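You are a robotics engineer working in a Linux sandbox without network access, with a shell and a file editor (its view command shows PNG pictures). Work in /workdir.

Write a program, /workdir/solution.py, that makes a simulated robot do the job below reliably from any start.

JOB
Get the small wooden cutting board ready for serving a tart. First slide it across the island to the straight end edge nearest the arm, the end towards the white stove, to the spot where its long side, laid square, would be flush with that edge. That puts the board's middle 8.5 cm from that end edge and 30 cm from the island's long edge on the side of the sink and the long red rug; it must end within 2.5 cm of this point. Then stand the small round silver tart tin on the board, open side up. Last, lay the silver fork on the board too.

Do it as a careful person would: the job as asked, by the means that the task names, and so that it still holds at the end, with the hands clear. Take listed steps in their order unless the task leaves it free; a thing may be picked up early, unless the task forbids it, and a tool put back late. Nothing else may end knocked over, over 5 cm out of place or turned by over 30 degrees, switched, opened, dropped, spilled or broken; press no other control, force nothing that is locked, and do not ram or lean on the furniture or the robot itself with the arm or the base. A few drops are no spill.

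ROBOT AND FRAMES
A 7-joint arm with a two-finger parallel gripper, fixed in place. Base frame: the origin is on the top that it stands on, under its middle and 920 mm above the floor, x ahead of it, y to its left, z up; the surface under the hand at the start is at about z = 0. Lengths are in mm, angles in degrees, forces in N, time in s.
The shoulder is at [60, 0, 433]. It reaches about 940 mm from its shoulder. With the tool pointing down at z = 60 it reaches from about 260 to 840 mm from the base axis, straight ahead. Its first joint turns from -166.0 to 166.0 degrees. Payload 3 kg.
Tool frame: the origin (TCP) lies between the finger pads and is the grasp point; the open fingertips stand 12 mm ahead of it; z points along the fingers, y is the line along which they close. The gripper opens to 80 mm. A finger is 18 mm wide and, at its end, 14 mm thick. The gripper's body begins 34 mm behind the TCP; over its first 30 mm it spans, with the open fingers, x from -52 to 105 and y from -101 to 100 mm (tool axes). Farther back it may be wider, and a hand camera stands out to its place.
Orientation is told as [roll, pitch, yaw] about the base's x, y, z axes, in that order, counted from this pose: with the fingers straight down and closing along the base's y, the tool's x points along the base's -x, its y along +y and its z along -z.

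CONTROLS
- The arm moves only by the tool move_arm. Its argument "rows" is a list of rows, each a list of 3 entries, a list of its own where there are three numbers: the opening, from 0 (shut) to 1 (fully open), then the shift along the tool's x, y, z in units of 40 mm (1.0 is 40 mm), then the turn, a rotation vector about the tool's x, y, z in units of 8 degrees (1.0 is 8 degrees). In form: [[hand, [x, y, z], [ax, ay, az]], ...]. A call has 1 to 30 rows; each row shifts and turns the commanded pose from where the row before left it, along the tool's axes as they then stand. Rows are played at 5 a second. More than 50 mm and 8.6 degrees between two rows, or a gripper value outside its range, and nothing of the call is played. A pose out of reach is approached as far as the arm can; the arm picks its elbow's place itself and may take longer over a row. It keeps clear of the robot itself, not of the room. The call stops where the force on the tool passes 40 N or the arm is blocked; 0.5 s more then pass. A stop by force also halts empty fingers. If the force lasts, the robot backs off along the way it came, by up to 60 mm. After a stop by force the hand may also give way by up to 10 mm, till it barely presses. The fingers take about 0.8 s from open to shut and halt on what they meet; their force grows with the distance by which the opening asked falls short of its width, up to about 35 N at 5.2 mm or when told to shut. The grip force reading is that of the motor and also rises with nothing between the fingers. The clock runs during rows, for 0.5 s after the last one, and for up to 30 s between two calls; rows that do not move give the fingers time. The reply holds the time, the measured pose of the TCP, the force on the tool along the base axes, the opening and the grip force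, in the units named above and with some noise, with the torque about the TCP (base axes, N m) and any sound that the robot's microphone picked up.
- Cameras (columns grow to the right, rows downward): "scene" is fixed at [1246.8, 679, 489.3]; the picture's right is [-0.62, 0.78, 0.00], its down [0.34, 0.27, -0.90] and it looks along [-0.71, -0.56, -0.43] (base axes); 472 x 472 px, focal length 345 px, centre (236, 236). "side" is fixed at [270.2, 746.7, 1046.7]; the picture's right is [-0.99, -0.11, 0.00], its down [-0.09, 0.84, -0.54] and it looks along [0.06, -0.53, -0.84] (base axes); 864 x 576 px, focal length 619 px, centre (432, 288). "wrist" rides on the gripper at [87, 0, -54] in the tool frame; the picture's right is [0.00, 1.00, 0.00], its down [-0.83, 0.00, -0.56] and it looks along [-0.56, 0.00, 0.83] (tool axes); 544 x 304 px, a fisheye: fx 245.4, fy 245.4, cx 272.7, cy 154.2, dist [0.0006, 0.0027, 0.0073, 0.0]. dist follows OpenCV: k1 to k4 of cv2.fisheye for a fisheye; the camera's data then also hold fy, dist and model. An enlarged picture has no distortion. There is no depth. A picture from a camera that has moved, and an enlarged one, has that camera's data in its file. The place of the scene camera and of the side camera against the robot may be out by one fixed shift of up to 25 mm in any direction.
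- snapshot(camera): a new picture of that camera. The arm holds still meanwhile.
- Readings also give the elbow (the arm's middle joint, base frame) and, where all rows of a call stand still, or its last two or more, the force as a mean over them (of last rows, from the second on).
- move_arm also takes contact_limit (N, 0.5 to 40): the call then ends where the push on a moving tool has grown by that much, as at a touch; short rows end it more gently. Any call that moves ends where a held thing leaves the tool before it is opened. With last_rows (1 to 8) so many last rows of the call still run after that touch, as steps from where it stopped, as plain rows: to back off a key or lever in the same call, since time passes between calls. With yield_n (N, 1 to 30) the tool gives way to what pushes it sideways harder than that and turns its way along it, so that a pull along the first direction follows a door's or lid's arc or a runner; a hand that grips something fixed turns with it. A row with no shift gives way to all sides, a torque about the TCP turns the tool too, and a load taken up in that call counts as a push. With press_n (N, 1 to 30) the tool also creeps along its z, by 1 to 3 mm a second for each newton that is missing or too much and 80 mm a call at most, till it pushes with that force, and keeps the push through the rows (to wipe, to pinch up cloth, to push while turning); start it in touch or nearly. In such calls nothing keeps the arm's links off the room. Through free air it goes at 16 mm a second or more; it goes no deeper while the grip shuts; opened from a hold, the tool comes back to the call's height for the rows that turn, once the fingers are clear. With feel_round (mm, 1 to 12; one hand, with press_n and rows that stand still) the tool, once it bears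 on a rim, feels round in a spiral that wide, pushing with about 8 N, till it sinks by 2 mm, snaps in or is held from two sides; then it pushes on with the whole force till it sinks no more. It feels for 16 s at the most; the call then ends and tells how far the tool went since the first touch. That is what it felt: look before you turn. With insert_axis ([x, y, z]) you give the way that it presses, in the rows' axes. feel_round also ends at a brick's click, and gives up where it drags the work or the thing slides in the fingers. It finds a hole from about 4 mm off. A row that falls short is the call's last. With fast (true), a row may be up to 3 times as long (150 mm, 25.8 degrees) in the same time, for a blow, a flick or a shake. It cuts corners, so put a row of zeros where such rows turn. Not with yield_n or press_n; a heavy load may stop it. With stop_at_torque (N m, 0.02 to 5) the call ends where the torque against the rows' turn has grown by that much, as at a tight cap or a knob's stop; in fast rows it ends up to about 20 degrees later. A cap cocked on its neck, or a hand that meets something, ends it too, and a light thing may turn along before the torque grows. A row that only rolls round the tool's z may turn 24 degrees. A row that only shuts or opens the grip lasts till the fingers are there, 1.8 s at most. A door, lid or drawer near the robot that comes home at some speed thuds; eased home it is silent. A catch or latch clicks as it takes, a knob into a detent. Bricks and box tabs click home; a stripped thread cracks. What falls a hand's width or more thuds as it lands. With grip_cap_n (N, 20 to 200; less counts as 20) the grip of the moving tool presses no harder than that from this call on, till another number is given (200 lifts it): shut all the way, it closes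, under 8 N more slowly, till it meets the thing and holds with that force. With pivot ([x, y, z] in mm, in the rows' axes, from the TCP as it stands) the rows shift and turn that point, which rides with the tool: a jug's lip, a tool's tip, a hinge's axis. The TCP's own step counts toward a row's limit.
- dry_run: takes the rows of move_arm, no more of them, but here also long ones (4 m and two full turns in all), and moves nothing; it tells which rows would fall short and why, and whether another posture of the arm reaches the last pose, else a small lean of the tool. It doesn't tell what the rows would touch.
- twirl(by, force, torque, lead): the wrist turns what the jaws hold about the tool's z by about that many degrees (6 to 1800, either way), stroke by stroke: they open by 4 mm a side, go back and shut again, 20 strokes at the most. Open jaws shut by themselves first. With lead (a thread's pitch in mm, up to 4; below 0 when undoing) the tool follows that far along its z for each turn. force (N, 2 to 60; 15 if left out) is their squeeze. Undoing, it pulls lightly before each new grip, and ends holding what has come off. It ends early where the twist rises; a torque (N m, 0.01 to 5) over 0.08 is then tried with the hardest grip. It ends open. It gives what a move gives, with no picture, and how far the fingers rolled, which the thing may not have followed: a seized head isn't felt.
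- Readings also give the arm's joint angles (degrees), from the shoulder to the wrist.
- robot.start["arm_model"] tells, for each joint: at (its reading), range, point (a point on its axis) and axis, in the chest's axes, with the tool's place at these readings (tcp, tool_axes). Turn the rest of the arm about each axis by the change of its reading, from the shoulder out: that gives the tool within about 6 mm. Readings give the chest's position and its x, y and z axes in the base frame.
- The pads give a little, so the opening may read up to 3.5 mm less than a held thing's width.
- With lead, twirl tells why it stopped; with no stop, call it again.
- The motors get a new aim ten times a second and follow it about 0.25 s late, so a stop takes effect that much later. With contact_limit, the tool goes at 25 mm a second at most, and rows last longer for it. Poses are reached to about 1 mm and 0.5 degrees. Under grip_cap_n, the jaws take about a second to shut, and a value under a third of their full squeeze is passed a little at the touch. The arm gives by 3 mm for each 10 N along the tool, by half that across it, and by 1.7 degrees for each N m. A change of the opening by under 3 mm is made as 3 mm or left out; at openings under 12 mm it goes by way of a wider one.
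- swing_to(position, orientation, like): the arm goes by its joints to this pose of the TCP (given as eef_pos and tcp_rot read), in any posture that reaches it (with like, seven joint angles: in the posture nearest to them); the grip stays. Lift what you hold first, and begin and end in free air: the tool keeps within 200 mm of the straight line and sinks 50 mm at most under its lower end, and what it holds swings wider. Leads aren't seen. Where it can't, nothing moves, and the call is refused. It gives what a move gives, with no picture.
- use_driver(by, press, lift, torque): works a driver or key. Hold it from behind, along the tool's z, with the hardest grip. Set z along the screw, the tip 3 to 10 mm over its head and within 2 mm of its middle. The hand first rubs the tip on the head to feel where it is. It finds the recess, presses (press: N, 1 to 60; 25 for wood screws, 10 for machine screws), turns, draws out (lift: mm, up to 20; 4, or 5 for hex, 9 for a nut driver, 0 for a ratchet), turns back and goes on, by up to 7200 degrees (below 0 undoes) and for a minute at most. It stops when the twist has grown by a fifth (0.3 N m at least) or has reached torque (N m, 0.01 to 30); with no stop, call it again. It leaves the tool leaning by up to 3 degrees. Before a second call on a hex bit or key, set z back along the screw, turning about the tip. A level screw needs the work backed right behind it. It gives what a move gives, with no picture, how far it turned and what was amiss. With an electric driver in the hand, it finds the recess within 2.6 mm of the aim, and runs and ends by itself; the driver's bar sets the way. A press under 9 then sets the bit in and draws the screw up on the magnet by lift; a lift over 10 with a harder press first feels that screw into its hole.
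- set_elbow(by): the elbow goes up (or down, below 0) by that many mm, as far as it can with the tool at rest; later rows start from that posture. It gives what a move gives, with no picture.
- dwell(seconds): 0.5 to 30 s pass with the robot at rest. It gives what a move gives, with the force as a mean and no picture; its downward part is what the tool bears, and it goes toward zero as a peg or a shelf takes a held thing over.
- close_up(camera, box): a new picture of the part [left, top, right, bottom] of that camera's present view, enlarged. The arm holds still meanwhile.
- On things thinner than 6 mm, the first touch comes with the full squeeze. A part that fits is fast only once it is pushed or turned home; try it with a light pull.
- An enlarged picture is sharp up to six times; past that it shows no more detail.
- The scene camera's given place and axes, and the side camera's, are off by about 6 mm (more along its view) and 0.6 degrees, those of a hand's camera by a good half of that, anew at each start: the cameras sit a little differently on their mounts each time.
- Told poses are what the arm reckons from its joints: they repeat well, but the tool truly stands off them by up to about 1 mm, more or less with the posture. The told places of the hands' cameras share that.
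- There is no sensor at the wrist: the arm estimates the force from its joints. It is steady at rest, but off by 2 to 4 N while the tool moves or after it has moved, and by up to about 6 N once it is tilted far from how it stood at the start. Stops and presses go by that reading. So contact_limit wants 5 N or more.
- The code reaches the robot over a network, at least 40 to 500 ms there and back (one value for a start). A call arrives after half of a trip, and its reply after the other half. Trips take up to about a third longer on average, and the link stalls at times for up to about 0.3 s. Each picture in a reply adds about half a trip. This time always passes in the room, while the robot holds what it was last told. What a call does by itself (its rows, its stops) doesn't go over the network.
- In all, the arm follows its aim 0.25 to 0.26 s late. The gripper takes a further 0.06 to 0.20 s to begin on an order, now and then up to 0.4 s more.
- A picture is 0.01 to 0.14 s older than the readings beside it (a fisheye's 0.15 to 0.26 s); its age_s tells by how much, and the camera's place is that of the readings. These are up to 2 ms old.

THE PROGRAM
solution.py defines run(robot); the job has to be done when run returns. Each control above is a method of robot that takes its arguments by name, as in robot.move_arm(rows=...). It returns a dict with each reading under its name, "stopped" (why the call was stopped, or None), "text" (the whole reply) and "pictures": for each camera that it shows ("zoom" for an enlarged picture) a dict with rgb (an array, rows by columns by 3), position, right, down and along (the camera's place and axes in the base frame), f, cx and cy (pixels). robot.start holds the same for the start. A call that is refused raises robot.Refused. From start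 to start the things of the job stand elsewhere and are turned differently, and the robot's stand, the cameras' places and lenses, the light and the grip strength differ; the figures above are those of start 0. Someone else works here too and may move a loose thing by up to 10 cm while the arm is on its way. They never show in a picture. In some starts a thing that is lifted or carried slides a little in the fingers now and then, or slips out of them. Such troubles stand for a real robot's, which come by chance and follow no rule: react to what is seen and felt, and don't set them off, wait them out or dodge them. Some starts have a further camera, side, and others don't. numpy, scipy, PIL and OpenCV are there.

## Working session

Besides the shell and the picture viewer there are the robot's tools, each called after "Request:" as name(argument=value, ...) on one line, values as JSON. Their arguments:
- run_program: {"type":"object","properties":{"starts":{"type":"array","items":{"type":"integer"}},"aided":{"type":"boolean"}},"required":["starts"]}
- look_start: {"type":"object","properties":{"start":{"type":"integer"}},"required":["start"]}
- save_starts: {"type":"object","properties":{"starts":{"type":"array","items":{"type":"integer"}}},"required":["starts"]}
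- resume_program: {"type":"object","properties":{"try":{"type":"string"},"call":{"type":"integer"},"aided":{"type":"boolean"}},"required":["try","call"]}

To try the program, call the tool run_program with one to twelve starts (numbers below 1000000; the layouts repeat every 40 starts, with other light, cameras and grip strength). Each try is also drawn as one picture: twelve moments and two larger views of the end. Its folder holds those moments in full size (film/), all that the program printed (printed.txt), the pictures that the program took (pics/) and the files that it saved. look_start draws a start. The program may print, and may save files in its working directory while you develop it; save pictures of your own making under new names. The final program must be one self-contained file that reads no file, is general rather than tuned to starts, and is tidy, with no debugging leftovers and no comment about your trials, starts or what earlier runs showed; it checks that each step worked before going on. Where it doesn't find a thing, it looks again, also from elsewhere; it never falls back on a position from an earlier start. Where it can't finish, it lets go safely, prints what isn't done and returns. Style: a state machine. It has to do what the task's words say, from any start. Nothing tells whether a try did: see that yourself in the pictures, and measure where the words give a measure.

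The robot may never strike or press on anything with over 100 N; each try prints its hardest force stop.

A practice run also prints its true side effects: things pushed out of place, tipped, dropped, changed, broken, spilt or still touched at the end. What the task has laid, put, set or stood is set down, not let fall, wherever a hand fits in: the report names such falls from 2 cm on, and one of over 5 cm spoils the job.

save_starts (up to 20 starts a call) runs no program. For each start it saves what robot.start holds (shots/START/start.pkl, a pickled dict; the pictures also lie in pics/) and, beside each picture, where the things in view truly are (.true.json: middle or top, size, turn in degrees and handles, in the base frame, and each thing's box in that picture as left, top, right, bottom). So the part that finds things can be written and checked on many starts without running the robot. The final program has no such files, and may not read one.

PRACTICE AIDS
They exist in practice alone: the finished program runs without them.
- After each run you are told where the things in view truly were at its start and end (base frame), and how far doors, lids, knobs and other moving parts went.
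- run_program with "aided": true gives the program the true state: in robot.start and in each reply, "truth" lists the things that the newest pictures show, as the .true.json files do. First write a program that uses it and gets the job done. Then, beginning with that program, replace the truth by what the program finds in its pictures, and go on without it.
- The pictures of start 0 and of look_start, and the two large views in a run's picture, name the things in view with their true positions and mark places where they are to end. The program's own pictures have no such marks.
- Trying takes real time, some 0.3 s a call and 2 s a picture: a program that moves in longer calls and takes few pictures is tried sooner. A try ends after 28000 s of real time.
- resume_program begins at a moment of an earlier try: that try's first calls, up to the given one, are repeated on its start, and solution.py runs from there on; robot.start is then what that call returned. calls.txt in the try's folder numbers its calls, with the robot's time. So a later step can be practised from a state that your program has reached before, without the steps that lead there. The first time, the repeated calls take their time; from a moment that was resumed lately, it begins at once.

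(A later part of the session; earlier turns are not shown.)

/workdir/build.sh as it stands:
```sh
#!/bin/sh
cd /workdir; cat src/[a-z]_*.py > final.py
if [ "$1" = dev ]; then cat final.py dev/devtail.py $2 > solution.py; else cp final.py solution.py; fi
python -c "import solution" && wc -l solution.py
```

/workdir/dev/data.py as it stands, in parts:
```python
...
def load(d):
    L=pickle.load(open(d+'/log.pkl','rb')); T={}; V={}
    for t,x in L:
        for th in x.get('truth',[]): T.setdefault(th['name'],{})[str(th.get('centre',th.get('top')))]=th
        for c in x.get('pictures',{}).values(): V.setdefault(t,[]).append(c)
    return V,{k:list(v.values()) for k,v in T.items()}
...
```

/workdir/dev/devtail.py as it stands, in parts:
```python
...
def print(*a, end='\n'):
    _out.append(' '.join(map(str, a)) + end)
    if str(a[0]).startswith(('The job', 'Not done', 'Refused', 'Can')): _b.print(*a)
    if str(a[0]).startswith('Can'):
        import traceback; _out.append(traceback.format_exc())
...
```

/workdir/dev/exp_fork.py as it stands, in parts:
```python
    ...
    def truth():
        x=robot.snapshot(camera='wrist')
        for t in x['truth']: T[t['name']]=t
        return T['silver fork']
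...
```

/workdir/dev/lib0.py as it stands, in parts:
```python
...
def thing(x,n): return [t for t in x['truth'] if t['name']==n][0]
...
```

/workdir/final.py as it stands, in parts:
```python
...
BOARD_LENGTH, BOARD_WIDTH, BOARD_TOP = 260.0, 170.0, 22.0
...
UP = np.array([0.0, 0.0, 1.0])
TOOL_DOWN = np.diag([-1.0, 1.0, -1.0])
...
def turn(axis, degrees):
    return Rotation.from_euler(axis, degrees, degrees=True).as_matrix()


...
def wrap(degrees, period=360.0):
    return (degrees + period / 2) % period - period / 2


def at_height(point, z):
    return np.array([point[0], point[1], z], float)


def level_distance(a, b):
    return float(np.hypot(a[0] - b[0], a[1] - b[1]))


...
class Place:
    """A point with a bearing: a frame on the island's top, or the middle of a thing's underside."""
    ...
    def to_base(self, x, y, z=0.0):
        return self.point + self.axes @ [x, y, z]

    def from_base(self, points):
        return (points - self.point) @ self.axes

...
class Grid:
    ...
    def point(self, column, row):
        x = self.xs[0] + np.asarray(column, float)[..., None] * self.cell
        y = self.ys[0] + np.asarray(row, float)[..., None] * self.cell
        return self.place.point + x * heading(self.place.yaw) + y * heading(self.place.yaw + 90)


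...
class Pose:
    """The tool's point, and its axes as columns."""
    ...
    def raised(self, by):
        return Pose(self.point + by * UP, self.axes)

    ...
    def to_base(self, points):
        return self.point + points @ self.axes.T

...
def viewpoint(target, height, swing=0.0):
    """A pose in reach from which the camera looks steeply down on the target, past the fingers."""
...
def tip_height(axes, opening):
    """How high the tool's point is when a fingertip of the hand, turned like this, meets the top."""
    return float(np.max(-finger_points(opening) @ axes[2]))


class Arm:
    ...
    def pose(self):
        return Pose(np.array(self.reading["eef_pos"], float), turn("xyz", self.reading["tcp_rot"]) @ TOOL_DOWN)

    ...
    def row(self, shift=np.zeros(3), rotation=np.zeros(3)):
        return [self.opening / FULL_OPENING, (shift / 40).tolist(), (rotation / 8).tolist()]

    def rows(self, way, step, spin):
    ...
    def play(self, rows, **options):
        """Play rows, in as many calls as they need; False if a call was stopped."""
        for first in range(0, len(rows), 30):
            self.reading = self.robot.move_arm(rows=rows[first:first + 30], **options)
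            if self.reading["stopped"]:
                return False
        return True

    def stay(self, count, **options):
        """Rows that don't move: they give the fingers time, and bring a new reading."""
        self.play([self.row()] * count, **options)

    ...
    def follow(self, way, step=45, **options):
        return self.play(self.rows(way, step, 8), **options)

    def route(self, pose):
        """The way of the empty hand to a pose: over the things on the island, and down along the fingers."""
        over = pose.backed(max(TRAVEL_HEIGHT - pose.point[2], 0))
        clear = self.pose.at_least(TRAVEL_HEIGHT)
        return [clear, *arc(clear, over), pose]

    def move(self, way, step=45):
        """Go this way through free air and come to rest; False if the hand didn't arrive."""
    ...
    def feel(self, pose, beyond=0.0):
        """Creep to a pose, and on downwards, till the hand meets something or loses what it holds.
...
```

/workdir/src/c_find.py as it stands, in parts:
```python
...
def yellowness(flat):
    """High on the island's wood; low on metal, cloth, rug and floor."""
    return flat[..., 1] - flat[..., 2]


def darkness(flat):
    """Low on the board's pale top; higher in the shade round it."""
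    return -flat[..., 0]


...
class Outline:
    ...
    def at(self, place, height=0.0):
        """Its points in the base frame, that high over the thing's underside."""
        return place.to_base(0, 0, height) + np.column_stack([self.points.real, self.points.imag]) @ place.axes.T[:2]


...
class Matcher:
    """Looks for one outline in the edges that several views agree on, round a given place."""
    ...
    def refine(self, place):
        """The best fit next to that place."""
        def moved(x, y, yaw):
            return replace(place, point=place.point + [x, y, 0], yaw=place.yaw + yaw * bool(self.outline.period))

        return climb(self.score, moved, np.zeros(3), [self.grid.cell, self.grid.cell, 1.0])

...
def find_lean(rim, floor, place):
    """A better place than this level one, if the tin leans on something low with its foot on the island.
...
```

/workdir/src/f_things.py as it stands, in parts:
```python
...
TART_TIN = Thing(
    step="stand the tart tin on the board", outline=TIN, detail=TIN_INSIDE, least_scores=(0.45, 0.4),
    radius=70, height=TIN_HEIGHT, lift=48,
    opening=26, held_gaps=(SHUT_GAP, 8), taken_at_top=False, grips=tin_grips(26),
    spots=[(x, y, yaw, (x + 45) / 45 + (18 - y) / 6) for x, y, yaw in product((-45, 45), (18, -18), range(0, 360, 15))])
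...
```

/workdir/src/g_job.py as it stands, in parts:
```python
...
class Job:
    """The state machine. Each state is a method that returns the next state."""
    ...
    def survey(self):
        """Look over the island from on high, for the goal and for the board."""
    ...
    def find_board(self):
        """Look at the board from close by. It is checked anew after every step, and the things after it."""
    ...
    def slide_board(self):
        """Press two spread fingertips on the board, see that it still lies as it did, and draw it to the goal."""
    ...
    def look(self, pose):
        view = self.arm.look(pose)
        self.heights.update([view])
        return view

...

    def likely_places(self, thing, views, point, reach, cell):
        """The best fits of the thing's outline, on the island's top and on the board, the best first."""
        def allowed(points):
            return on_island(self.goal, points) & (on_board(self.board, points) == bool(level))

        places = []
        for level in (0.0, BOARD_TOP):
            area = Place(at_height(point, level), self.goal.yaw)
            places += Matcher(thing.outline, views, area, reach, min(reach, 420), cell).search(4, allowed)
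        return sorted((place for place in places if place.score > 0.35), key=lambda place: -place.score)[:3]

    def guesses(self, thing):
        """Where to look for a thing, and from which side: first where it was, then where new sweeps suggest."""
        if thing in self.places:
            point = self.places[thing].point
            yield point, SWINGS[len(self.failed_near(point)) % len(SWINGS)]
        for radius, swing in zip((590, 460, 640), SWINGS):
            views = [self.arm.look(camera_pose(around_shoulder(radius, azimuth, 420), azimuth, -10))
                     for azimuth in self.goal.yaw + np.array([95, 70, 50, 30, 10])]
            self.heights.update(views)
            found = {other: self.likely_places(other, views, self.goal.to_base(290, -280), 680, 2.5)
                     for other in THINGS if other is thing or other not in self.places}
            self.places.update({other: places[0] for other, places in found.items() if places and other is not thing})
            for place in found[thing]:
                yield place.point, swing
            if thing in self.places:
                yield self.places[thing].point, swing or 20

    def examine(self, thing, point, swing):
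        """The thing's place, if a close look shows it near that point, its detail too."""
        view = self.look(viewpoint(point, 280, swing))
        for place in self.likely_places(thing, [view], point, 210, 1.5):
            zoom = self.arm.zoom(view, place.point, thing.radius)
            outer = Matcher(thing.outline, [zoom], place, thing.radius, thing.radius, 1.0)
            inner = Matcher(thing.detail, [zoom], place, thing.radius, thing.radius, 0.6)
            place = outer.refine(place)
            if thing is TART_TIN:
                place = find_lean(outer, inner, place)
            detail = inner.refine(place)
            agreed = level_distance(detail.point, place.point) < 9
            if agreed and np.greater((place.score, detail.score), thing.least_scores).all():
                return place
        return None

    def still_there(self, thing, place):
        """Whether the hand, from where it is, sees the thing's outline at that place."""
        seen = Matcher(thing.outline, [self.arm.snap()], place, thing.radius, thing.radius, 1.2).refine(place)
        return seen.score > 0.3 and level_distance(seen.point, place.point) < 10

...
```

```bash
cd /workdir && python - <<'E'
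import pickle,collections
R=pickle.load(open('dev/tones.pkl','rb'))
D=collections.defaultdict(dict)
for d,k,kind,name,s,e,f in R: D[(kind,d,k)][name]=(s,f)
for key,v in sorted(D.items()):
    lo={'sweep':0.42,'look':0.47,'zoom':0.42,'hover':0.3}[key[0]]
    if min(v[n][0] for n in('now','s.5'))<lo: print(*key,' '.join('%s %.2f/%.2f'%(n,*v[n]) for n in('now','y.4','s.5','s.3') if n in v))
E
```

```text
hover 013_start6 66 now 0.30/0.00 y.4 0.39/0.00 s.5 0.33/0.00 s.3 0.44/0.00
hover 019_start137 93 now 0.29/0.00 y.4 0.42/0.00 s.5 0.38/0.00 s.3 0.45/0.00
hover 023_start70 111 now 0.21/0.00 y.4 0.20/0.00 s.5 0.12/0.00 s.3 0.16/0.00
hover 023_start70 132 now 0.22/0.00 y.4 0.21/0.00 s.5 0.11/0.00 s.3 0.16/0.00
hover 023_start70 159 now 0.33/0.00 y.4 0.30/0.00 s.5 0.17/0.00 s.3 0.21/0.00
hover 025_start190 76 now 0.53/0.00 y.4 0.46/0.00 s.5 0.27/0.00 s.3 0.31/0.00
hover 025_start230 77 now 0.44/0.00 y.4 0.45/0.00 s.5 0.25/0.00 s.3 0.31/0.00
hover 025_start63 74 now 0.65/0.00 y.4 0.63/0.00 s.5 0.30/0.00 s.3 0.40/0.00
hover 025_start70 83 now 0.30/0.00 y.4 0.27/0.00 s.5 0.13/0.00 s.3 0.17/0.00
hover 025_start70 89 now 0.20/0.00 y.4 0.21/0.00 s.5 0.12/0.00 s.3 0.16/0.00
look 023_start70 92 now 0.55/0.45 s.5 0.42/0.30 s.3 0.44/0.27
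look 023_start70 107 now 0.63/0.45 s.5 0.42/0.27 s.3 0.47/0.27
look 023_start70 113 now 0.56/0.45 s.5 0.41/0.27 s.3 0.44/0.26
look 023_start70 128 now 0.63/0.45 s.5 0.42/0.29 s.3 0.46/0.27
look 023_start70 139 now 0.50/0.45 s.5 0.33/0.30 s.3 0.37/0.26
look 023_start70 155 now 0.57/0.45 s.5 0.45/0.30 s.3 0.45/0.27
look 023_start70 173 now 0.66/0.40 s.5 0.37/0.41 s.3 0.44/0.39
look 023_start70 194 now 0.72/0.50 s.5 0.00/0.42 s.3 0.00/0.39
look 023_start71 48 now 0.70/0.47 s.5 0.46/0.31 s.3 0.47/0.28
look 023_start71 54 now 0.70/0.43 s.5 0.46/0.33 s.3 0.47/0.28
look 024_start111 31 now 0.69/0.44 s.5 0.41/0.29 s.3 0.48/0.27
look 025_start70 79 now 0.54/0.45 s.5 0.40/0.28 s.3 0.43/0.27
look 025_start70 85 now 0.55/0.45 s.5 0.42/0.30 s.3 0.44/0.27
look 025_start70 96 now 0.42/0.45 s.5 0.34/0.29 s.3 0.37/0.26
look 025_start70 111 now 0.00/0.42 s.5 0.00/0.37 s.3 0.00/0.41
look 025_start70 116 now 0.00/0.53 s.5 0.00/0.46 s.3 0.00/0.42
look 025_start70 121 now 0.00/0.45 s.5 0.40/0.30 s.3 0.42/0.27
look 025_start70 126 now 0.42/0.45 s.5 0.37/0.29 s.3 0.41/0.26
look 025_start70 147 now 0.44/0.45 s.5 0.33/0.29 s.3 0.37/0.26
look 025_start70 158 now 0.42/0.44 s.5 0.34/0.27 s.3 0.38/0.27
look 025_start70 186 now 0.00/0.45 s.5 0.53/0.33 s.3 0.52/0.31
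look 025_start70 191 now 0.00/0.45 s.5 0.56/0.35 s.3 0.55/0.32
sweep 023_start70 43 now 0.52/0.55 y.4 0.44/0.45 s.5 0.00/0.48 s.3 0.00/0.41
sweep 023_start70 103 now 0.50/0.55 y.4 0.41/0.46 s.5 0.00/0.50 s.3 0.00/0.44
sweep 023_start70 124 now 0.52/0.50 y.4 0.44/0.42 s.5 0.00/0.45 s.3 0.00/0.39
sweep 023_start70 151 now 0.49/0.51 y.4 0.40/0.42 s.5 0.00/0.46 s.3 0.00/0.40
sweep 024_start111 23 now 0.61/0.51 y.4 0.52/0.47 s.5 0.00/0.55 s.3 0.33/0.49
sweep 025_start190 44 now 0.66/0.55 y.4 0.57/0.48 s.5 0.41/0.54 s.3 0.42/0.47
sweep 025_start230 45 now 0.66/0.53 y.4 0.57/0.47 s.5 0.35/0.55 s.3 0.38/0.48
sweep 025_start70 52 now 0.50/0.55 y.4 0.42/0.46 s.5 0.00/0.49 s.3 0.00/0.43
sweep 025_start70 107 now 0.00/0.57 y.4 0.00/0.48 s.5 0.00/0.51 s.3 0.00/0.45
sweep 025_start70 109 now 0.55/0.58 y.4 0.43/0.49 s.5 0.00/0.36 s.3 0.00/0.31
sweep 025_start70 136 now 0.00/0.50 y.4 0.00/0.44 s.5 0.00/0.51 s.3 0.00/0.45
sweep 025_start70 138 now 0.48/0.49 y.4 0.39/0.41 s.5 0.00/0.47 s.3 0.00/0.40
sweep 025_start70 140 now 0.00/0.49 y.4 0.00/0.41 s.5 0.00/0.35 s.3 0.00/0.30
sweep 025_start70 170 now 0.47/0.52 y.4 0.00/0.44 s.5 0.00/0.47 s.3 0.00/0.42
zoom 023_start70 93 now 0.39/0.00 y.4 0.39/0.00 s.5 0.49/0.00 s.3 0.50/0.00
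zoom 023_start70 114 now 0.39/0.00 y.4 0.38/0.00 s.5 0.48/0.00 s.3 0.49/0.00
zoom 023_start70 195 now 0.60/0.00 y.4 0.52/0.00 s.5 0.31/0.00 s.3 0.31/0.00
zoom 025_start70 80 now 0.39/0.00 y.4 0.38/0.00 s.5 0.49/0.00 s.3 0.50/0.00
zoom 025_start70 86 now 0.39/0.00 y.4 0.36/0.00 s.5 0.48/0.00 s.3 0.49/0.00
zoom 025_start70 98 now 0.29/0.00 y.4 0.37/0.00 s.5 0.50/0.00 s.3 0.55/0.00
zoom 025_start70 128 now 0.34/0.00 y.4 0.35/0.00 s.5 0.50/0.00 s.3 0.55/0.00
zoom 025_start70 149 now 0.28/0.00 y.4 0.37/0.00 s.5 0.48/0.00 s.3 0.53/0.00
zoom 025_start70 160 now 0.28/0.00 y.4 0.37/0.00 s.5 0.51/0.00 s.3 0.55/0.00
zoom 025_start70 188 now 0.35/0.00 y.4 0.44/0.00 s.5 0.65/0.00 s.3 0.67/0.00
zoom 025_start70 193 now 0.35/0.00 y.4 0.46/0.00 s.5 0.68/0.00 s.3 0.69/0.00
```

```bash
cd /workdir && python - <<'E'
def sub(f,a,b):
    t=open(f).read(); assert t.count(a)==1,(f,a,t.count(a)); open(f,'w').write(t.replace(a,b))
sub('src/c_find.py','''def darkness(flat):''','''def tint(flat):
    """Like yellowness, but as high in the shade as in the light."""
    return 170 * yellowness(flat) / (flat[..., 1] + 20)


def darkness(flat):''')
t=open('src/g_job.py').read()
i=t.index('    def examine('); j=t.index('    def still_there(')
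t=t[:i]+'''    def examine(self, thing, point, swing):
        """The thing's place, if a close look shows it near that point, its detail too.
        Metal may mirror the colour of wood, so a second search goes by its edges more than by its colour."""
        view = self.look(viewpoint(point, 280, swing))
        for outline in (thing.outline, replace(thing.outline, tone=tint, tone_share=0.3)):
            for place in self.likely_places(outline, [view], point, 210, 1.5):
                zoom = self.arm.zoom(view, place.point, thing.radius)
                outer = Matcher(outline, [zoom], place, thing.radius, thing.radius, 1.0)
                inner = Matcher(thing.detail, [zoom], place, thing.radius, thing.radius, 0.6)
                place = outer.refine(place)
                if thing is TART_TIN:
                    place = find_lean(outer, inner, place)
                detail = inner.refine(place)
                agreed = level_distance(detail.point, place.point) < 9
                if agreed and np.greater((place.score, detail.score), thing.least_scores).all():
                    return place
        return None

'''+t[j:]
open('src/g_job.py','w').write(t)
sub('src/g_job.py','def likely_places(self, thing, views, point, reach, cell):\n        """The best fits of the thing\'s outline,','def likely_places(self, outline, views, point, reach, cell):\n        """The best fits of an outline,')
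sub('src/g_job.py','places += Matcher(thing.outline, views, area,','places += Matcher(outline, views, area,')
sub('src/g_job.py','self.likely_places(other, views,','self.likely_places(other.outline, views,')
sub('src/g_job.py','if place.score > 0.35), key','if place.score > 0.32), key')
E
cat > dev/strokes.py <<'E'

# ---- dev: many short strokes in several ways, counting force stops
def _go(job):
    job.survey(); job.find_board(); job.slide_board(); job.find_board()
    arm, log = job.arm, job.robot; rng = np.random.default_rng(1); res = []
    def hit():
        s = arm.reading['stopped']; return s.split(' N ')[0].split('stopped in ')[-1].replace(': the force on the tool passed its limit at', '') if s and 'passed its limit' in s else None
    for n in range(64):
        way = 'ABCD'[n % 4]
        t = log.truth['bread board']; b = Place(at_height(t['centre'], 0), job.goal.yaw + wrap(t['yaw'] - job.goal.yaw, 180))
        axes = turn('z', 90) @ turn('y', 10 * (way == 'D')) @ TOOL_DOWN
        rel = Pose(np.array([0, -10, BOARD_TOP + tip_height(axes, 80)]), axes); start = rel.at(b)
        to = job.goal.to_base(rng.uniform(-8, 8), -45 if job.goal.from_base(b.point)[1] > -28 else -10)
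        end = rel.at(Place(to, job.goal.yaw + rng.uniform(-3, 3)))
        arm.opening = 80; arm.move(arm.route(start.raised(7)) if n == 0 else [arm.pose.raised(7), start.raised(7)])
        arm.feel(start, beyond=8); hits = [hit()]; p0 = arm.pose
        end = Pose(at_height(end.point, p0.point[2]), end.axes)
        def ramp(z):
            out = []
            for s in (0.04, 0.16, 0.4, 0.7, 1.0):
                out.append(Pose(p0.point + s * (end.point - p0.point) - z * UP, p0.axes @ Rotation.from_rotvec(s * Rotation.from_matrix(p0.axes.T @ end.axes).as_rotvec()).as_matrix()))
            return out
        if way in 'AD':
            arm.stay(3, press_n=12); hits.append(hit())
            arm.follow([end], step=15, press_n=12); hits.append(hit())
        elif way == 'B':
            arm.play([arm.row()] * 3 + arm.rows(ramp(0), 15, 8), press_n=12); hits += [None, hit()]
        else:
            arm.play(arm.rows([p0.raised(-4)], 1.4, 8) + arm.rows([p0, *ramp(0)], 15, 8)); hits += [None, hit()]
        F = arm.reading['wrist_force']; arm.stay(1)
        t2 = log.truth['bread board']
        res.append((way, hits, level_distance(t2['centre'], t['centre']), level_distance(end.point, p0.point), F[2]))
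    arm.move([arm.pose.raised(50)]); _pk.dump(res, open('strokes.pkl', 'wb'))
Job.run = _go
E
./build.sh dev dev/strokes.py
```

```text
1301 solution.py
```

Request:
run_program(starts=[38,35,64,70], aided=true)

```text
start 38: the program ran to its end; ended at 546 s after 371 calls; force stops 20, the hardest at 42 N; side effects: none; picture: runs/026_start38/film.png
truly, at the start (base frame, mm): bread board middle [317.0, 157.0, 11.0], turned -90.0 degrees; island end top [290.0, -110.0, 0.0], turned -90.0 degrees; tart tin middle [652.0, -579.0, 12.0], turned 6.0 degrees; silver fork middle [360.0, -540.0, 5.0], turned -94.0 degrees; dish cloth middle [402.0, -112.0, 1.0], its own corners [[278.0, -1.0, 1.0], [289.0, -228.0, 1.0], [518.0, -218.0, 1.0], [507.0, 8.0, 1.0]], 100% lying open; wooden spoon middle [470.0, -330.0, 4.0], turned -5.0 degrees; walnut middle [554.0, -412.0, 13.0], turned -97.0 degrees; walnut middle [284.0, -403.0, 13.0], turned -103.0 degrees; walnut middle [644.0, -432.0, 13.0], turned -91.0 degrees
truly, at the end (base frame, mm): bread board middle [668.0, 174.0, 11.0], turned -92.0 degrees; island end top [290.0, -110.0, 0.0], turned -90.0 degrees; tart tin middle [652.0, -579.0, 12.0], turned 6.0 degrees; silver fork middle [360.0, -540.0, 5.0], turned -94.0 degrees; dish cloth middle [402.0, -112.0, 1.0], its own corners [[278.0, -1.0, 1.0], [289.0, -228.0, 1.0], [518.0, -218.0, 1.0], [507.0, 8.0, 1.0]], 100% lying open; top island drawer middle [350.0, 274.0, -174.0], slid to 0.0 (shut 0.0, open 390.0)
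truly, parts that move: top island drawer slides from 0 (shut) to 390 (open) mm: 0 at the start, 0 to 0 on the way, 0 at the end; second island drawer slides from 0 (shut) to 390 (open) mm: 0 at the start, 0 to 0 on the way, 0 at the end

start 35: the program ran to its end; ended at 621 s after 370 calls; force stops 20, the hardest at 67 N; side effects: none; picture: runs/026_start35/film.png
truly, at the start (base frame, mm): bread board middle [363.0, 308.0, 11.0], turned -90.0 degrees; island end top [190.0, -210.0, 0.0], turned -90.0 degrees; tart tin middle [573.0, -684.0, 12.0], turned -137.0 degrees; silver fork middle [260.0, -640.0, 5.0], turned -94.0 degrees; dish cloth middle [302.0, -212.0, 1.0], its own corners [[178.0, -101.0, 1.0], [189.0, -328.0, 1.0], [418.0, -318.0, 1.0], [407.0, -92.0, 1.0]], 100% lying open; wooden spoon middle [370.0, -430.0, 4.0], turned -5.0 degrees
truly, at the end (base frame, mm): bread board middle [546.0, 69.0, 11.0], turned -91.0 degrees; island end top [190.0, -210.0, 0.0], turned -90.0 degrees; tart tin middle [573.0, -684.0, 12.0], turned -137.0 degrees; silver fork middle [260.0, -640.0, 5.0], turned -94.0 degrees; dish cloth middle [302.0, -212.0, 1.0], its own corners [[178.0, -101.0, 1.0], [189.0, -328.0, 1.0], [418.0, -318.0, 1.0], [407.0, -92.0, 1.0]], 100% lying open
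truly, parts that move: second island drawer slides from 0 (shut) to 390 (open) mm: 0 at the start, 0 to 0 on the way, 0 at the end

start 64: the program ran to its end; ended at 567 s after 370 calls; force stops 19, the hardest at 55 N; side effects: none; picture: runs/026_start64/film.png
truly, at the start (base frame, mm): bread board middle [156.0, 574.0, 11.0], turned -45.0 degrees; island end top [212.0, 57.0, 0.0], turned -45.0 degrees; tart tin middle [848.0, 15.0, 12.0], turned 110.0 degrees; silver fork middle [607.0, -217.0, 5.0], turned 144.0 degrees; wooden spoon middle [495.0, 28.0, 4.0], turned 40.0 degrees; walnut middle [612.0, 30.0, 13.0], turned -52.0 degrees; dish cloth middle [293.0, 135.0, 1.0], its own corners [[127.0, 125.0, 1.0], [295.0, -27.0, 1.0], [450.0, 142.0, 1.0], [282.0, 294.0, 1.0]], 100% lying open; walnut middle [690.0, 80.0, 13.0], turned -46.0 degrees
truly, at the end (base frame, mm): bread board middle [267.0, 512.0, 11.0], turned -46.0 degrees; island end top [212.0, 57.0, 0.0], turned -45.0 degrees; tart tin middle [848.0, 15.0, 12.0], turned 110.0 degrees; silver fork middle [607.0, -217.0, 5.0], turned 144.0 degrees; dish cloth middle [293.0, 135.0, 1.0], its own corners [[127.0, 125.0, 1.0], [295.0, -27.0, 1.0], [450.0, 142.0, 1.0], [282.0, 294.0, 1.0]], 100% lying open
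truly, parts that move: second island drawer slides from 0 (shut) to 390 (open) mm: 0 at the start, 0 to 0 on the way, 0 at the end

start 70: the program ran to its end; ended at 522 s after 371 calls; force stops 18, the hardest at 42 N; side effects: none; picture: runs/026_start70/film.png
truly, at the start (base frame, mm): bread board middle [182.0, 390.0, 11.0], turned -45.0 degrees; island end top [389.0, 92.0, 0.0], turned -45.0 degrees; tart tin middle [835.0, -36.0, 12.0], turned 117.0 degrees; silver fork middle [887.0, -135.0, 5.0], turned 42.0 degrees; dish cloth middle [469.0, 170.0, 1.0], its own corners [[304.0, 161.0, 1.0], [472.0, 8.0, 1.0], [627.0, 177.0, 1.0], [459.0, 330.0, 1.0]], 100% lying open; wooden spoon middle [672.0, 64.0, 4.0], turned 40.0 degrees; walnut middle [591.0, -119.0, 13.0], turned -58.0 degrees; walnut middle [789.0, 65.0, 13.0], turned -52.0 degrees; walnut middle [867.0, 115.0, 13.0], turned -46.0 degrees
truly, at the end (base frame, mm): bread board middle [441.0, 540.0, 11.0], turned -46.0 degrees; island end top [389.0, 92.0, 0.0], turned -45.0 degrees; tart tin middle [835.0, -36.0, 12.0], turned 117.0 degrees; silver fork middle [887.0, -135.0, 5.0], turned 42.0 degrees; dish cloth middle [469.0, 170.0, 1.0], its own corners [[304.0, 161.0, 1.0], [472.0, 8.0, 1.0], [627.0, 177.0, 1.0], [459.0, 330.0, 1.0]], 100% lying open
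truly, parts that move: soap dispenser pump slides from 0 (shut) to 13 (open) mm: -0 at the start, -0 to -0 on the way, -0 at the end; second island drawer slides from 0 (shut) to 390 (open) mm: 0 at the start, 0 to 0 on the way, 0 at the end
```

```bash
cd /workdir; ls; ls runs | tail -20; cat dev/strokes.py; cat build.sh
```

```text
build.sh
dev
final.py
pics
runs
shots
solution.py
src
start0
024_start150
024_start190
024_start230
024_start75
025_start150
025_start190
025_start230
025_start60
025_start61
025_start62
025_start63
025_start64
025_start65
025_start66
025_start67
025_start70
026_start35
026_start38
026_start64
026_start70

# ---- dev: many short strokes in several ways, counting force stops
def _go(job):
    job.survey(); job.find_board(); job.slide_board(); job.find_board()
    arm, log = job.arm, job.robot; rng = np.random.default_rng(1); res = []
    def hit():
        s = arm.reading['stopped']; return s.split(' N ')[0].split('stopped in ')[-1].replace(': the force on the tool passed its limit at', '') if s and 'passed its limit' in s else None
    for n in range(64):
        way = 'ABCD'[n % 4]
        t = log.truth['bread board']; b = Place(at_height(t['centre'], 0), job.goal.yaw + wrap(t['yaw'] - job.goal.yaw, 180))
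        axes = turn('z', 90) @ turn('y', 10 * (way == 'D')) @ TOOL_DOWN
        rel = Pose(np.array([0, -10, BOARD_TOP + tip_height(axes, 80)]), axes); start = rel.at(b)
        to = job.goal.to_base(rng.uniform(-8, 8), -45 if job.goal.from_base(b.point)[1] > -28 else -10)
        end = rel.at(Place(to, job.goal.yaw + rng.uniform(-3, 3)))
        arm.opening = 80; arm.move(arm.route(start.raised(7)) if n == 0 else [arm.pose.raised(7), start.raised(7)])
        arm.feel(start, beyond=8); hits = [hit()]; p0 = arm.pose
        end = Pose(at_height(end.point, p0.point[2]), end.axes)
        def ramp(z):
            out = []
            for s in (0.04, 0.16, 0.4, 0.7, 1.0):
                out.append(Pose(p0.point + s * (end.point - p0.point) - z * UP, p0.axes @ Rotation.from_rotvec(s * Rotation.from_matrix(p0.axes.T @ end.axes).as_rotvec()).as_matrix()))
            return out
        if way in 'AD':
            arm.stay(3, press_n=12); hits.append(hit())
            arm.follow([end], step=15, press_n=12); hits.append(hit())
        elif way == 'B':
            arm.play([arm.row()] * 3 + arm.rows(ramp(0), 15, 8), press_n=12); hits += [None, hit()]
        else:
            arm.play(arm.rows([p0.raised(-4)], 1.4, 8) + arm.rows([p0, *ramp(0)], 15, 8)); hits += [None, hit()]
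        F = arm.reading['wrist_force']; arm.stay(1)
        t2 = log.truth['bread board']
        res.append((way, hits, level_distance(t2['centre'], t['centre']), level_distance(end.point, p0.point), F[2]))
    arm.move([arm.pose.raised(50)]); _pk.dump(res, open('strokes.pkl', 'wb'))
Job.run = _go
#!/bin/sh
cd /workdir; cat src/[a-z]_*.py > final.py
if [ "$1" = dev ]; then cat final.py dev/devtail.py $2 > solution.py; else cp final.py solution.py; fi
python -c "import solution" && wc -l solution.py
```

```bash
cd /workdir; cat src/a_head.py src/b_view.py src/c_find.py
```

```text
"""Slide the cutting board to the island's end edge, then put the tart tin and the fork on it.

Everything is found with the hand camera: its pictures are laid flat on the island's top and
searched for the outlines of the things. The state machine is the class Job, at the end:

    SURVEY -> FIND_BOARD -> FIND_THING -> PICK_UP -> CARRY -> SET_DOWN -> FIND_BOARD ... -> END
                 |    ^
              SLIDE_BOARD

Every step leads back to a look, which checks it and so also mends what slipped or was moved.
Lengths are in mm, angles in degrees, forces in N.
"""
from collections import Counter
from contextlib import suppress
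from copy import copy
from dataclasses import dataclass, replace
from enum import Enum, auto
from functools import cached_property
from itertools import product
from typing import Callable

import cv2
import numpy as np
from scipy import fft
from scipy.ndimage import map_coordinates, maximum_filter
from scipy.optimize import least_squares, minimize
from scipy.spatial.transform import Rotation

# The job and its things.
GOAL_FROM_END, GOAL_FROM_SIDE, GOAL_TOLERANCE = 85.0, 300.0, 25.0
BOARD_LENGTH, BOARD_WIDTH, BOARD_TOP = 260.0, 170.0, 22.0
TIN_RIM, TIN_FLOOR, TIN_HEIGHT = 41.5, 26.0, 24.0
FLAT_HEIGHT, CLUTTER_HEIGHT = 9.0, 34.0

# The robot.
UP = np.array([0.0, 0.0, 1.0])
TOOL_DOWN = np.diag([-1.0, 1.0, -1.0])
SHOULDER = np.array([60.0, 0.0, 433.0])
WRIST_BEHIND, WRIST_ASIDE, EASY_STRETCH = 210.7, 88.0, 695.0
TWIST_MIDDLE, EASY_TWIST, EASY_SWIVEL = 45.0, 130.0, 40.0
FINGERTIP, FULL_OPENING, SHUT_GAP = 12.0, 80.0, 0.7
CAMERA_IN_TOOL = np.array([87.0, 0.0, -54.0])
NEAREST_CAMERA = 280.0          # from the shoulder's axis
CLEAR_SIGHT = 22.0              # the middle of the camera's free view, off the tool's z axis

# How it works.
TRAVEL_HEIGHT, HOVER = 120.0, 34.0
TOUCH_FORCE, SLIDE_FORCE = 6.0, 12.0
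SWINGS = 0, 35, -35             # the sides from which a thing is looked at, in turn


# ---------------------------------------------------------------------------- geometry

def turn(axis, degrees):
    return Rotation.from_euler(axis, degrees, degrees=True).as_matrix()


def leaning(about_x, about_y):
    return Rotation.from_rotvec([about_x, about_y, 0], degrees=True).as_matrix()


def heading(degrees):
    """The level unit vector with this bearing."""
    return np.array([np.cos(np.radians(degrees)), np.sin(np.radians(degrees)), 0.0])


def bearing(vector):
    return float(np.degrees(np.arctan2(vector[1], vector[0])))


def wrap(degrees, period=360.0):
    return (degrees + period / 2) % period - period / 2


def at_height(point, z):
    return np.array([point[0], point[1], z], float)


def level_distance(a, b):
    return float(np.hypot(a[0] - b[0], a[1] - b[1]))


def around_shoulder(radius, azimuth, z):
    return at_height(SHOULDER + radius * heading(azimuth), z)


@dataclass(frozen=True)
class Place:
    """A point with a bearing: a frame on the island's top, or the middle of a thing's underside."""
    point: np.ndarray
    yaw: float = 0.0
    score: float = 0.0
    lean: tuple = (0.0, 0.0)

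    @cached_property
    def axes(self):
        return leaning(*self.lean) @ turn("z", self.yaw)

    def to_base(self, x, y, z=0.0):
        return self.point + self.axes @ [x, y, z]

    def from_base(self, points):
        return (points - self.point) @ self.axes

    def board_high(self):
        """Whether a thing here lies flat, as high as the board's top."""
        return self.point[2] >= BOARD_TOP and not any(self.lean)

    def upright(self):
        return Place(at_height(self.point, BOARD_TOP * self.board_high()), self.yaw)


class Grid:
    """A level raster round a place; columns run along its x axis and rows along its y axis."""

    def __init__(self, place, half_x, half_y, cell):
        self.place, self.cell = place, cell
        self.xs = np.arange(-half_x, half_x + cell / 2, cell)
        self.ys = np.arange(-half_y, half_y + cell / 2, cell)
        x, y = np.meshgrid(self.xs, self.ys)
        self.points = (place.point + x[..., None] * heading(place.yaw)
                       + y[..., None] * heading(place.yaw + 90)).astype(np.float32)

    def cells(self, points):
        x, y, _ = np.moveaxis(self.place.from_base(points), -1, 0)
        return (x - self.xs[0]) / self.cell, (y - self.ys[0]) / self.cell

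    def point(self, column, row):
        x = self.xs[0] + np.asarray(column, float)[..., None] * self.cell
        y = self.ys[0] + np.asarray(row, float)[..., None] * self.cell
        return self.place.point + x * heading(self.place.yaw) + y * heading(self.place.yaw + 90)


# ---------------------------------------------------------------------------- pictures

class View:
    """One picture of the hand camera. `mount` is the shared correction of the camera's seat."""

    def __init__(self, picture, tool_point, tool_axes, opening, mount):
        self.picture, self.opening, self.mount = picture, opening, mount
        self.tool_point, self.tool_axes = tool_point, tool_axes

    def camera(self, mount=None):
        mount = self.mount if mount is None else mount
        axes = np.column_stack([self.picture[key] for key in ("right", "down", "along")])
        twist = Rotation.from_rotvec(mount[3:], degrees=True).as_matrix()
        return self.picture["position"] + axes @ mount[:3], axes @ twist

    def rays(self, points):
        position, axes = self.camera()
        return (points - position.astype(points.dtype)) @ axes.astype(points.dtype)

    def pixels(self, points):
        x, y, z = np.moveaxis(self.rays(points), -1, 0)
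        if "dist" in self.picture:
            off_axis = np.hypot(x, y) + 1e-6
            angle = np.arctan2(off_axis, z)
            bend = sum(k * angle ** (2 * i + 2) for i, k in enumerate(self.picture["dist"]))
            scale = angle * (1 + bend) / off_axis
        else:
            scale = 1 / np.maximum(z, 1e-3)
        scale = scale * self.picture["f"]
        return self.picture["cx"] + x * scale, self.picture["cy"] + y * scale

    def behind_hand(self, points):
        """Which points the fingers or the gripper's body hide."""
        eye = (self.camera()[0] - self.tool_point) @ self.tool_axes
        sight = (points - self.tool_point) @ self.tool_axes - eye
        hidden = np.zeros(points.shape[:-1], bool)
        for face in (-13.0, 0.0, 13.0):
            share = (face - eye[0]) / np.minimum(sight[..., 0], -1e-3)
            y = np.abs(eye[1] + share * sight[..., 1]) - self.opening / 2
            z = eye[2] + share * sight[..., 2]
            hidden |= (share < 1) & ((z < -28) | ((z < FINGERTIP + 5) & (y > -7) & (y < 34)))
        return hidden

    def flatten(self, grid):
        """The picture laid on the grid, and where that is really seen."""
        rgb = self.picture["rgb"]
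        column, row = (p.astype(np.float32) for p in self.pixels(grid.points))
        rays = self.rays(grid.points)
        seen = ((column > 2) & (column < rgb.shape[1] - 3) & (row > 2) & (row < rgb.shape[0] - 3)
                & (rays[..., 2] > 0.52 * np.linalg.norm(rays, axis=-1))
                & ~self.behind_hand(grid.points))
        flat = cv2.remap(rgb, column, row, cv2.INTER_LINEAR, borderMode=cv2.BORDER_REPLICATE)
        return flat.astype(np.float32), seen

    def sharpness(self, grid):
        """Pixels per mm on the grid, in the foreshortened direction."""
        sight = grid.points - self.camera()[0].astype(np.float32)
        return self.picture["f"] * np.abs(sight[..., 2]) / np.sum(sight ** 2, axis=-1)


def blur(image, sigma):
    return cv2.GaussianBlur(image, (0, 0), sigma)


def shrink(mask, cells):
    return cv2.erode(mask.astype(np.uint8), np.ones((2 * cells + 1,) * 2, np.uint8)) > 0


def disc(cells):
    return cv2.getStructuringElement(cv2.MORPH_ELLIPSE, (2 * cells + 1,) * 2)


def texture(flat):
    """The fine pattern of a picture, freed of its lighting, as bytes."""
    grey = np.log(flat.mean(axis=-1) + 20)
    fine = blur(grey, 0.8) - blur(grey, 5)
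    return np.clip(128 + 45 * fine / np.sqrt(blur(fine ** 2, 12) + 4e-4), 0, 255).astype(np.uint8)


def common_points(first, second, grid):
    """Rays of two views to the same spots of the island's top, with each spot's 2x2 weight."""
    (flat_a, seen_a), (flat_b, seen_b) = first.flatten(grid), second.flatten(grid)
    sharp = np.minimum(first.sharpness(grid), second.sharpness(grid)) > 0.18
    wooden = flat_a[..., 1] - flat_a[..., 2] > 12
    image_a, image_b = texture(flat_a), texture(flat_b)
    mask = (shrink(seen_a & seen_b, 10) & sharp & wooden).astype(np.uint8)
    start = cv2.goodFeaturesToTrack(image_a, 400, 0.02, 8, mask=mask, blockSize=9)
    if start is None:
        return None
    flow = dict(winSize=(21, 21), maxLevel=1)
    end = cv2.calcOpticalFlowPyrLK(image_a, image_b, start, None, **flow)[0]
    back = cv2.calcOpticalFlowPyrLK(image_b, image_a, end, None, **flow)[0]
    start, end, back = start[:, 0], end[:, 0], back[:, 0]
    kept, weights = [], []
    for i in np.flatnonzero(np.linalg.norm(back - start, axis=1) < 0.5):
        patch_a, patch_b = (cv2.getRectSubPix(image, (21, 21), tuple(map(float, p[i]))).astype(float)
                            for image, p in ((image_a, start), (image_b, end)))
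        if min(patch_a.std(), patch_b.std()) > 1 and np.corrcoef(patch_a.ravel(), patch_b.ravel())[0, 1] > 0.8:
            slopes = np.stack([g.ravel() for g in np.gradient(patch_a)[::-1]])
            values, vectors = np.linalg.eigh(slopes @ slopes.T)
            kept.append(i)
            weights.append(np.sqrt(np.abs(values) / values[1])[:, None] * vectors.T)
    if not kept:
        return None
    return first.rays(grid.point(*start[kept].T)), second.rays(grid.point(*end[kept].T)), np.array(weights)


def calibrate(views, mount):
    """Correct the camera's seat, in place, so that the views agree on the island's grain."""
    grid = Grid(Place(np.array([350.0, 0.0, 0.0])), 650, 900, 2.0)

    def on_top(view, rays, guess):
        position, axes = view.camera(guess)
        rays = rays @ axes.T
        return position[:2] - rays[:, :2] * (position[2] / rays[:, 2:])

    def misfit(guess):
        parts = [6 * guess / [3, 3, 7, 0.35, 0.35, 0.35]]
        for first, second, (rays_a, rays_b, weights) in pairs:
            apart = on_top(first, rays_a, guess) - on_top(second, rays_b, guess)
            apart = np.einsum("nij,nj->ni", weights, apart)
            size = np.sum(apart ** 2, axis=1, keepdims=True) + 1e-9
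            parts.append((apart * np.sqrt(np.log1p(size / 0.5) / size) * 2).ravel())
        return np.concatenate(parts)

    for _ in range(2):
        pairs = [(a, b, common_points(a, b, grid)) for a, b in zip(views, views[1:])]
        pairs = [pair for pair in pairs if pair[2] is not None]
        mount[:] = least_squares(misfit, mount, x_scale=[3, 3, 7, 0.35, 0.35, 0.35]).x


# ---------------------------------------------------------------------------- outlines

def yellowness(flat):
    """High on the island's wood; low on metal, cloth, rug and floor."""
    return flat[..., 1] - flat[..., 2]


def tint(flat):
    """Like yellowness, but as high in the shade as in the light."""
    return 170 * yellowness(flat) / (flat[..., 1] + 20)


def darkness(flat):
    """Low on the board's pale top; higher in the shade round it."""
    return -flat[..., 0]


@dataclass
class Outline:
    """Points on a thing's edges with their outward normals, both as complex numbers."""
    points: np.ndarray
    normals: np.ndarray
    height: float
    period: float       # the turn after which it looks the same; 0 if it is round
    tone: Callable      # what rises from the thing to its surroundings
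    tone_share: float   # how much that rise counts, against edges of any kind

    def at(self, place, height=0.0):
        """Its points in the base frame, that high over the thing's underside."""
        return place.to_base(0, 0, height) + np.column_stack([self.points.real, self.points.imag]) @ place.axes.T[:2]


def polygon(corners, step):
    """Points and normals along the sides of a polygon that runs anticlockwise."""
    points, normals = [], []
    for a, b in zip(corners, np.roll(corners, -1)):
        count = max(1, round(abs(b - a) / step))
        points += list(a + (b - a) * (np.arange(count) + 0.5) / count)
        normals += [-1j * (b - a) / abs(b - a)] * count
    return np.array(points), np.array(normals)


def mirrored(half):
    """The whole polygon from its half on the positive side, given from the rear end forwards."""
    half = np.array([complex(*corner) for corner in half])
    return np.concatenate([half.conj(), half[::-1]])


def circle(radius):
    normals = np.exp(2j * np.pi * np.arange(72) / 72)
    return radius * normals, normals


FORK_SIDE = [(-95, 4), (-82, 8.7), (26, 3.2), (43, 12), (95, 12)]
TINES = [(52, 12), (95, 12), (95, 8.6), (53, 8.6), (53, 5.1), (95, 5.1), (95, 1.7), (53, 1.7)]
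BOARD_SIDE = [(-BOARD_LENGTH / 2, BOARD_WIDTH / 2), (BOARD_LENGTH / 2, BOARD_WIDTH / 2)]

BOARD = Outline(*polygon(mirrored(BOARD_SIDE), 3), BOARD_TOP - 1, 180, darkness, 0.65)
TIN = Outline(*circle(TIN_RIM), TIN_HEIGHT, 0, yellowness, 0.6)
TIN_INSIDE = Outline(*circle(TIN_FLOOR), 2, 0, yellowness, 0.0)
FORK = Outline(*polygon(mirrored(FORK_SIDE), 2), 4, 360, yellowness, 0.7)
FORK_TINES = Outline(*polygon(mirrored(TINES), 1.5), 6, 360, yellowness, 0.3)


def slope(image, sigma):
    smooth = blur(image, sigma)
    return (cv2.Sobel(smooth, -1, 1, 0) + 1j * cv2.Sobel(smooth, -1, 0, 1)) / 8


def blend(views, grid, measure):
    """The mean over the views of what `measure` makes of each, the sharper views counting more."""
    total, weights = 0.0, np.float32(1e-6)
    for view in views:
        flat, seen = view.flatten(grid)
        weight = shrink(seen, 3) * view.sharpness(grid) ** 3
        if weight.any():
            exposure = 150 / max(np.median(flat[seen][:, 1]), 30)
            total = total + measure(flat * np.float32(exposure)) * weight
            weights = weights + weight
    seen = np.broadcast_to(weights > 1e-5, grid.points.shape[:2])
    return total / weights * seen, seen


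def climb(score, place_for, start, steps):
    """The place of the best score that small changes of the start's values lead to."""
    found = minimize(lambda values: -score(place_for(*values)), start, method="Nelder-Mead",
                     options=dict(initial_simplex=np.vstack([start, start + np.diag(steps)]), xatol=0.1, fatol=1e-3))
    return replace(place_for(*found.x), score=-found.fun)


class Matcher:
    """Looks for one outline in the edges that several views agree on, round a given place."""

    def __init__(self, outline, views, place, half_x, half_y, cell):
        self.outline, self.level, self.eye = outline, place.point[2], views[0].camera()[0]
        self.grid = Grid(Place(place.point + outline.height * UP, place.yaw), half_x, half_y, cell)
        fields, seen = blend(views, self.grid, self.edges)
        self.fields = np.broadcast_to(fields, (2, *seen.shape)).astype(np.complex64)

    def edges(self, flat):
        """Two fields: the rise of the outline's tone, and edges of any kind as doubled angles."""
        wide = max(4.0, 10 / self.grid.cell)
        channels = yellowness(flat), 0.6 * flat.mean(axis=-1), 0.6 * (flat[..., 0] - flat[..., 1])
        slopes = [slope(channel, 1.0) for channel in channels]
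        energy = sum(np.abs(s) ** 2 for s in slopes)
        lines = sum(s ** 2 for s in slopes) / (energy + blur(energy, wide) + 2.0)
        lines -= blur(lines.real, wide) + 1j * blur(lines.imag, wide)
        rise = slope(self.outline.tone(flat), 1.0)
        energy = np.abs(rise) ** 2
        rise /= np.sqrt(energy + blur(energy, wide) + 4.0)
        return np.stack([self.outline.tone_share * rise, 1.5 * (1 - self.outline.tone_share) * lines])

    def turned(self, yaw):
        spin = np.exp(1j * np.radians(yaw - self.grid.place.yaw))
        return self.outline.points * spin / self.grid.cell, self.outline.normals * spin

    def in_line(self, points, z):
        """Where the first view's lines of sight through these points pass that height."""
        sight = points - self.eye
        return self.eye + sight * (z - self.eye[2]) / sight[..., 2:]

    def score(self, place):
        """How well the outline fits at that place: near 0 by chance, near 1 at best."""
        on_grid = self.in_line(self.outline.at(place, self.outline.height), self.grid.place.point[2])
        rise, lines = (map_coordinates(field, self.grid.cells(on_grid)[::-1], order=1) for field in self.fields)
        _, normals = self.turned(place.yaw)
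        return float(np.mean(rise * normals.conj() + lines * normals.conj() ** 2).real)

    def refine(self, place):
        """The best fit next to that place."""
        def moved(x, y, yaw):
            return replace(place, point=place.point + [x, y, 0], yaw=place.yaw + yaw * bool(self.outline.period))

        return climb(self.score, moved, np.zeros(3), [self.grid.cell, self.grid.cell, 1.0])

    def search(self, count=1, allowed=None):
        """The best places for the outline, the best first."""
        rows, columns = self.fields.shape[1:]
        margin = int(np.abs(self.outline.points).max() / self.grid.cell) + 2
        shape = [fft.next_fast_len(max(n, margin) + margin) for n in (rows, columns)]
        spectra = fft.fft2(self.fields, shape)
        best, best_yaw = np.full((rows, columns), -1.0), np.zeros((rows, columns))
        for yaw in self.grid.place.yaw + np.arange(0, self.outline.period or 1, 2.0):
            cells, normals = self.turned(yaw)
            index = np.round(cells.imag).astype(int), np.round(cells.real).astype(int)
            kernels = np.zeros((2, *shape), np.complex64)
            np.add.at(kernels[0], index, normals / len(cells))
            np.add.at(kernels[1], index, normals ** 2 / len(cells))
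            fit = fft.ifft2((spectra * fft.fft2(kernels).conj()).sum(axis=0)).real[:rows, :columns]
            best_yaw[fit > best] = yaw
            best = np.maximum(best, fit)
        if allowed is not None:
            best[~allowed(self.grid.points)] = -1
        peaks = np.argwhere(best == maximum_filter(best, 2 * int(30 / self.grid.cell) + 1))
        peaks = peaks[np.argsort(-best[tuple(peaks.T)])[:count]]
        places = [self.refine(Place(at_height(self.grid.point(column, row), self.level), best_yaw[row, column]))
                  for row, column in peaks]
        return sorted(places, key=lambda place: -place.score)


def find_lean(rim, floor, place):
    """A better place than this level one, if the tin leans on something low with its foot on the island.
    It takes the matchers of the tin's rim and of its floor, which shift against each other as it leans."""
    def leaned(x, y, *lean):
        rise = TIN_HEIGHT * leaning(*lean)[:, 2]
        height = TIN_FLOOR * np.sin(np.radians(np.hypot(*lean))) + rise[2]
        return Place(rim.in_line(place.point + [x, y, TIN_HEIGHT], height) - rise, place.yaw, lean=lean)

    def score(guess):
        return rim.score(guess) + floor.score(guess)

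    shifts, angles = range(-6, 7, 3), range(-28, 29, 7)
    starts = sorted(product(shifts, shifts, angles, angles), key=lambda start: -score(leaned(*start)))
    best = max((climb(score, leaned, np.array(start), [1, 1, 3, 3]) for start in starts[:8]), key=score)
    best = replace(best, score=rim.score(best))
    return best if best.score > max(place.score, 0.6) and 6 < np.hypot(*best.lean) < 45 else place


def wood_share(flat):
    return yellowness(flat) / (flat[..., 1] + 1)


def woodiness(views, place, half_x, half_y):
    """How strongly a patch is coloured like wood."""
    share, seen = blend(views, Grid(place, half_x, half_y, 3.0), wood_share)
    return float(np.median(share[seen])) if seen.any() else 0.0


def same_grain(before, now, board):
    """Whether two views show the board's mottled top in the same place."""
    def mottling(flat):
        grey = np.log(flat.mean(axis=-1) + 20)
        fine = blur(grey, 1.2) - blur(grey, 5)
        return fine / np.sqrt(blur(fine ** 2, 8) + 1e-6)

    grid = Grid(Place(board.to_base(0, 0, BOARD_TOP), board.yaw), BOARD_LENGTH / 2 - 10, BOARD_WIDTH / 2 - 10, 1.0)
    (flat_a, seen_a), (flat_b, seen_b) = before.flatten(grid), now.flatten(grid)
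    both = shrink(seen_a & seen_b & (now.sharpness(grid) > 0.8), 4)
    first, second = mottling(flat_a), mottling(flat_b)[both]
    return both.sum() > 1000 and any(np.corrcoef(np.roll(first, shift, (0, 1))[both], second)[0, 1] > 0.28
                                     for shift in product(range(-6, 7), repeat=2))
```

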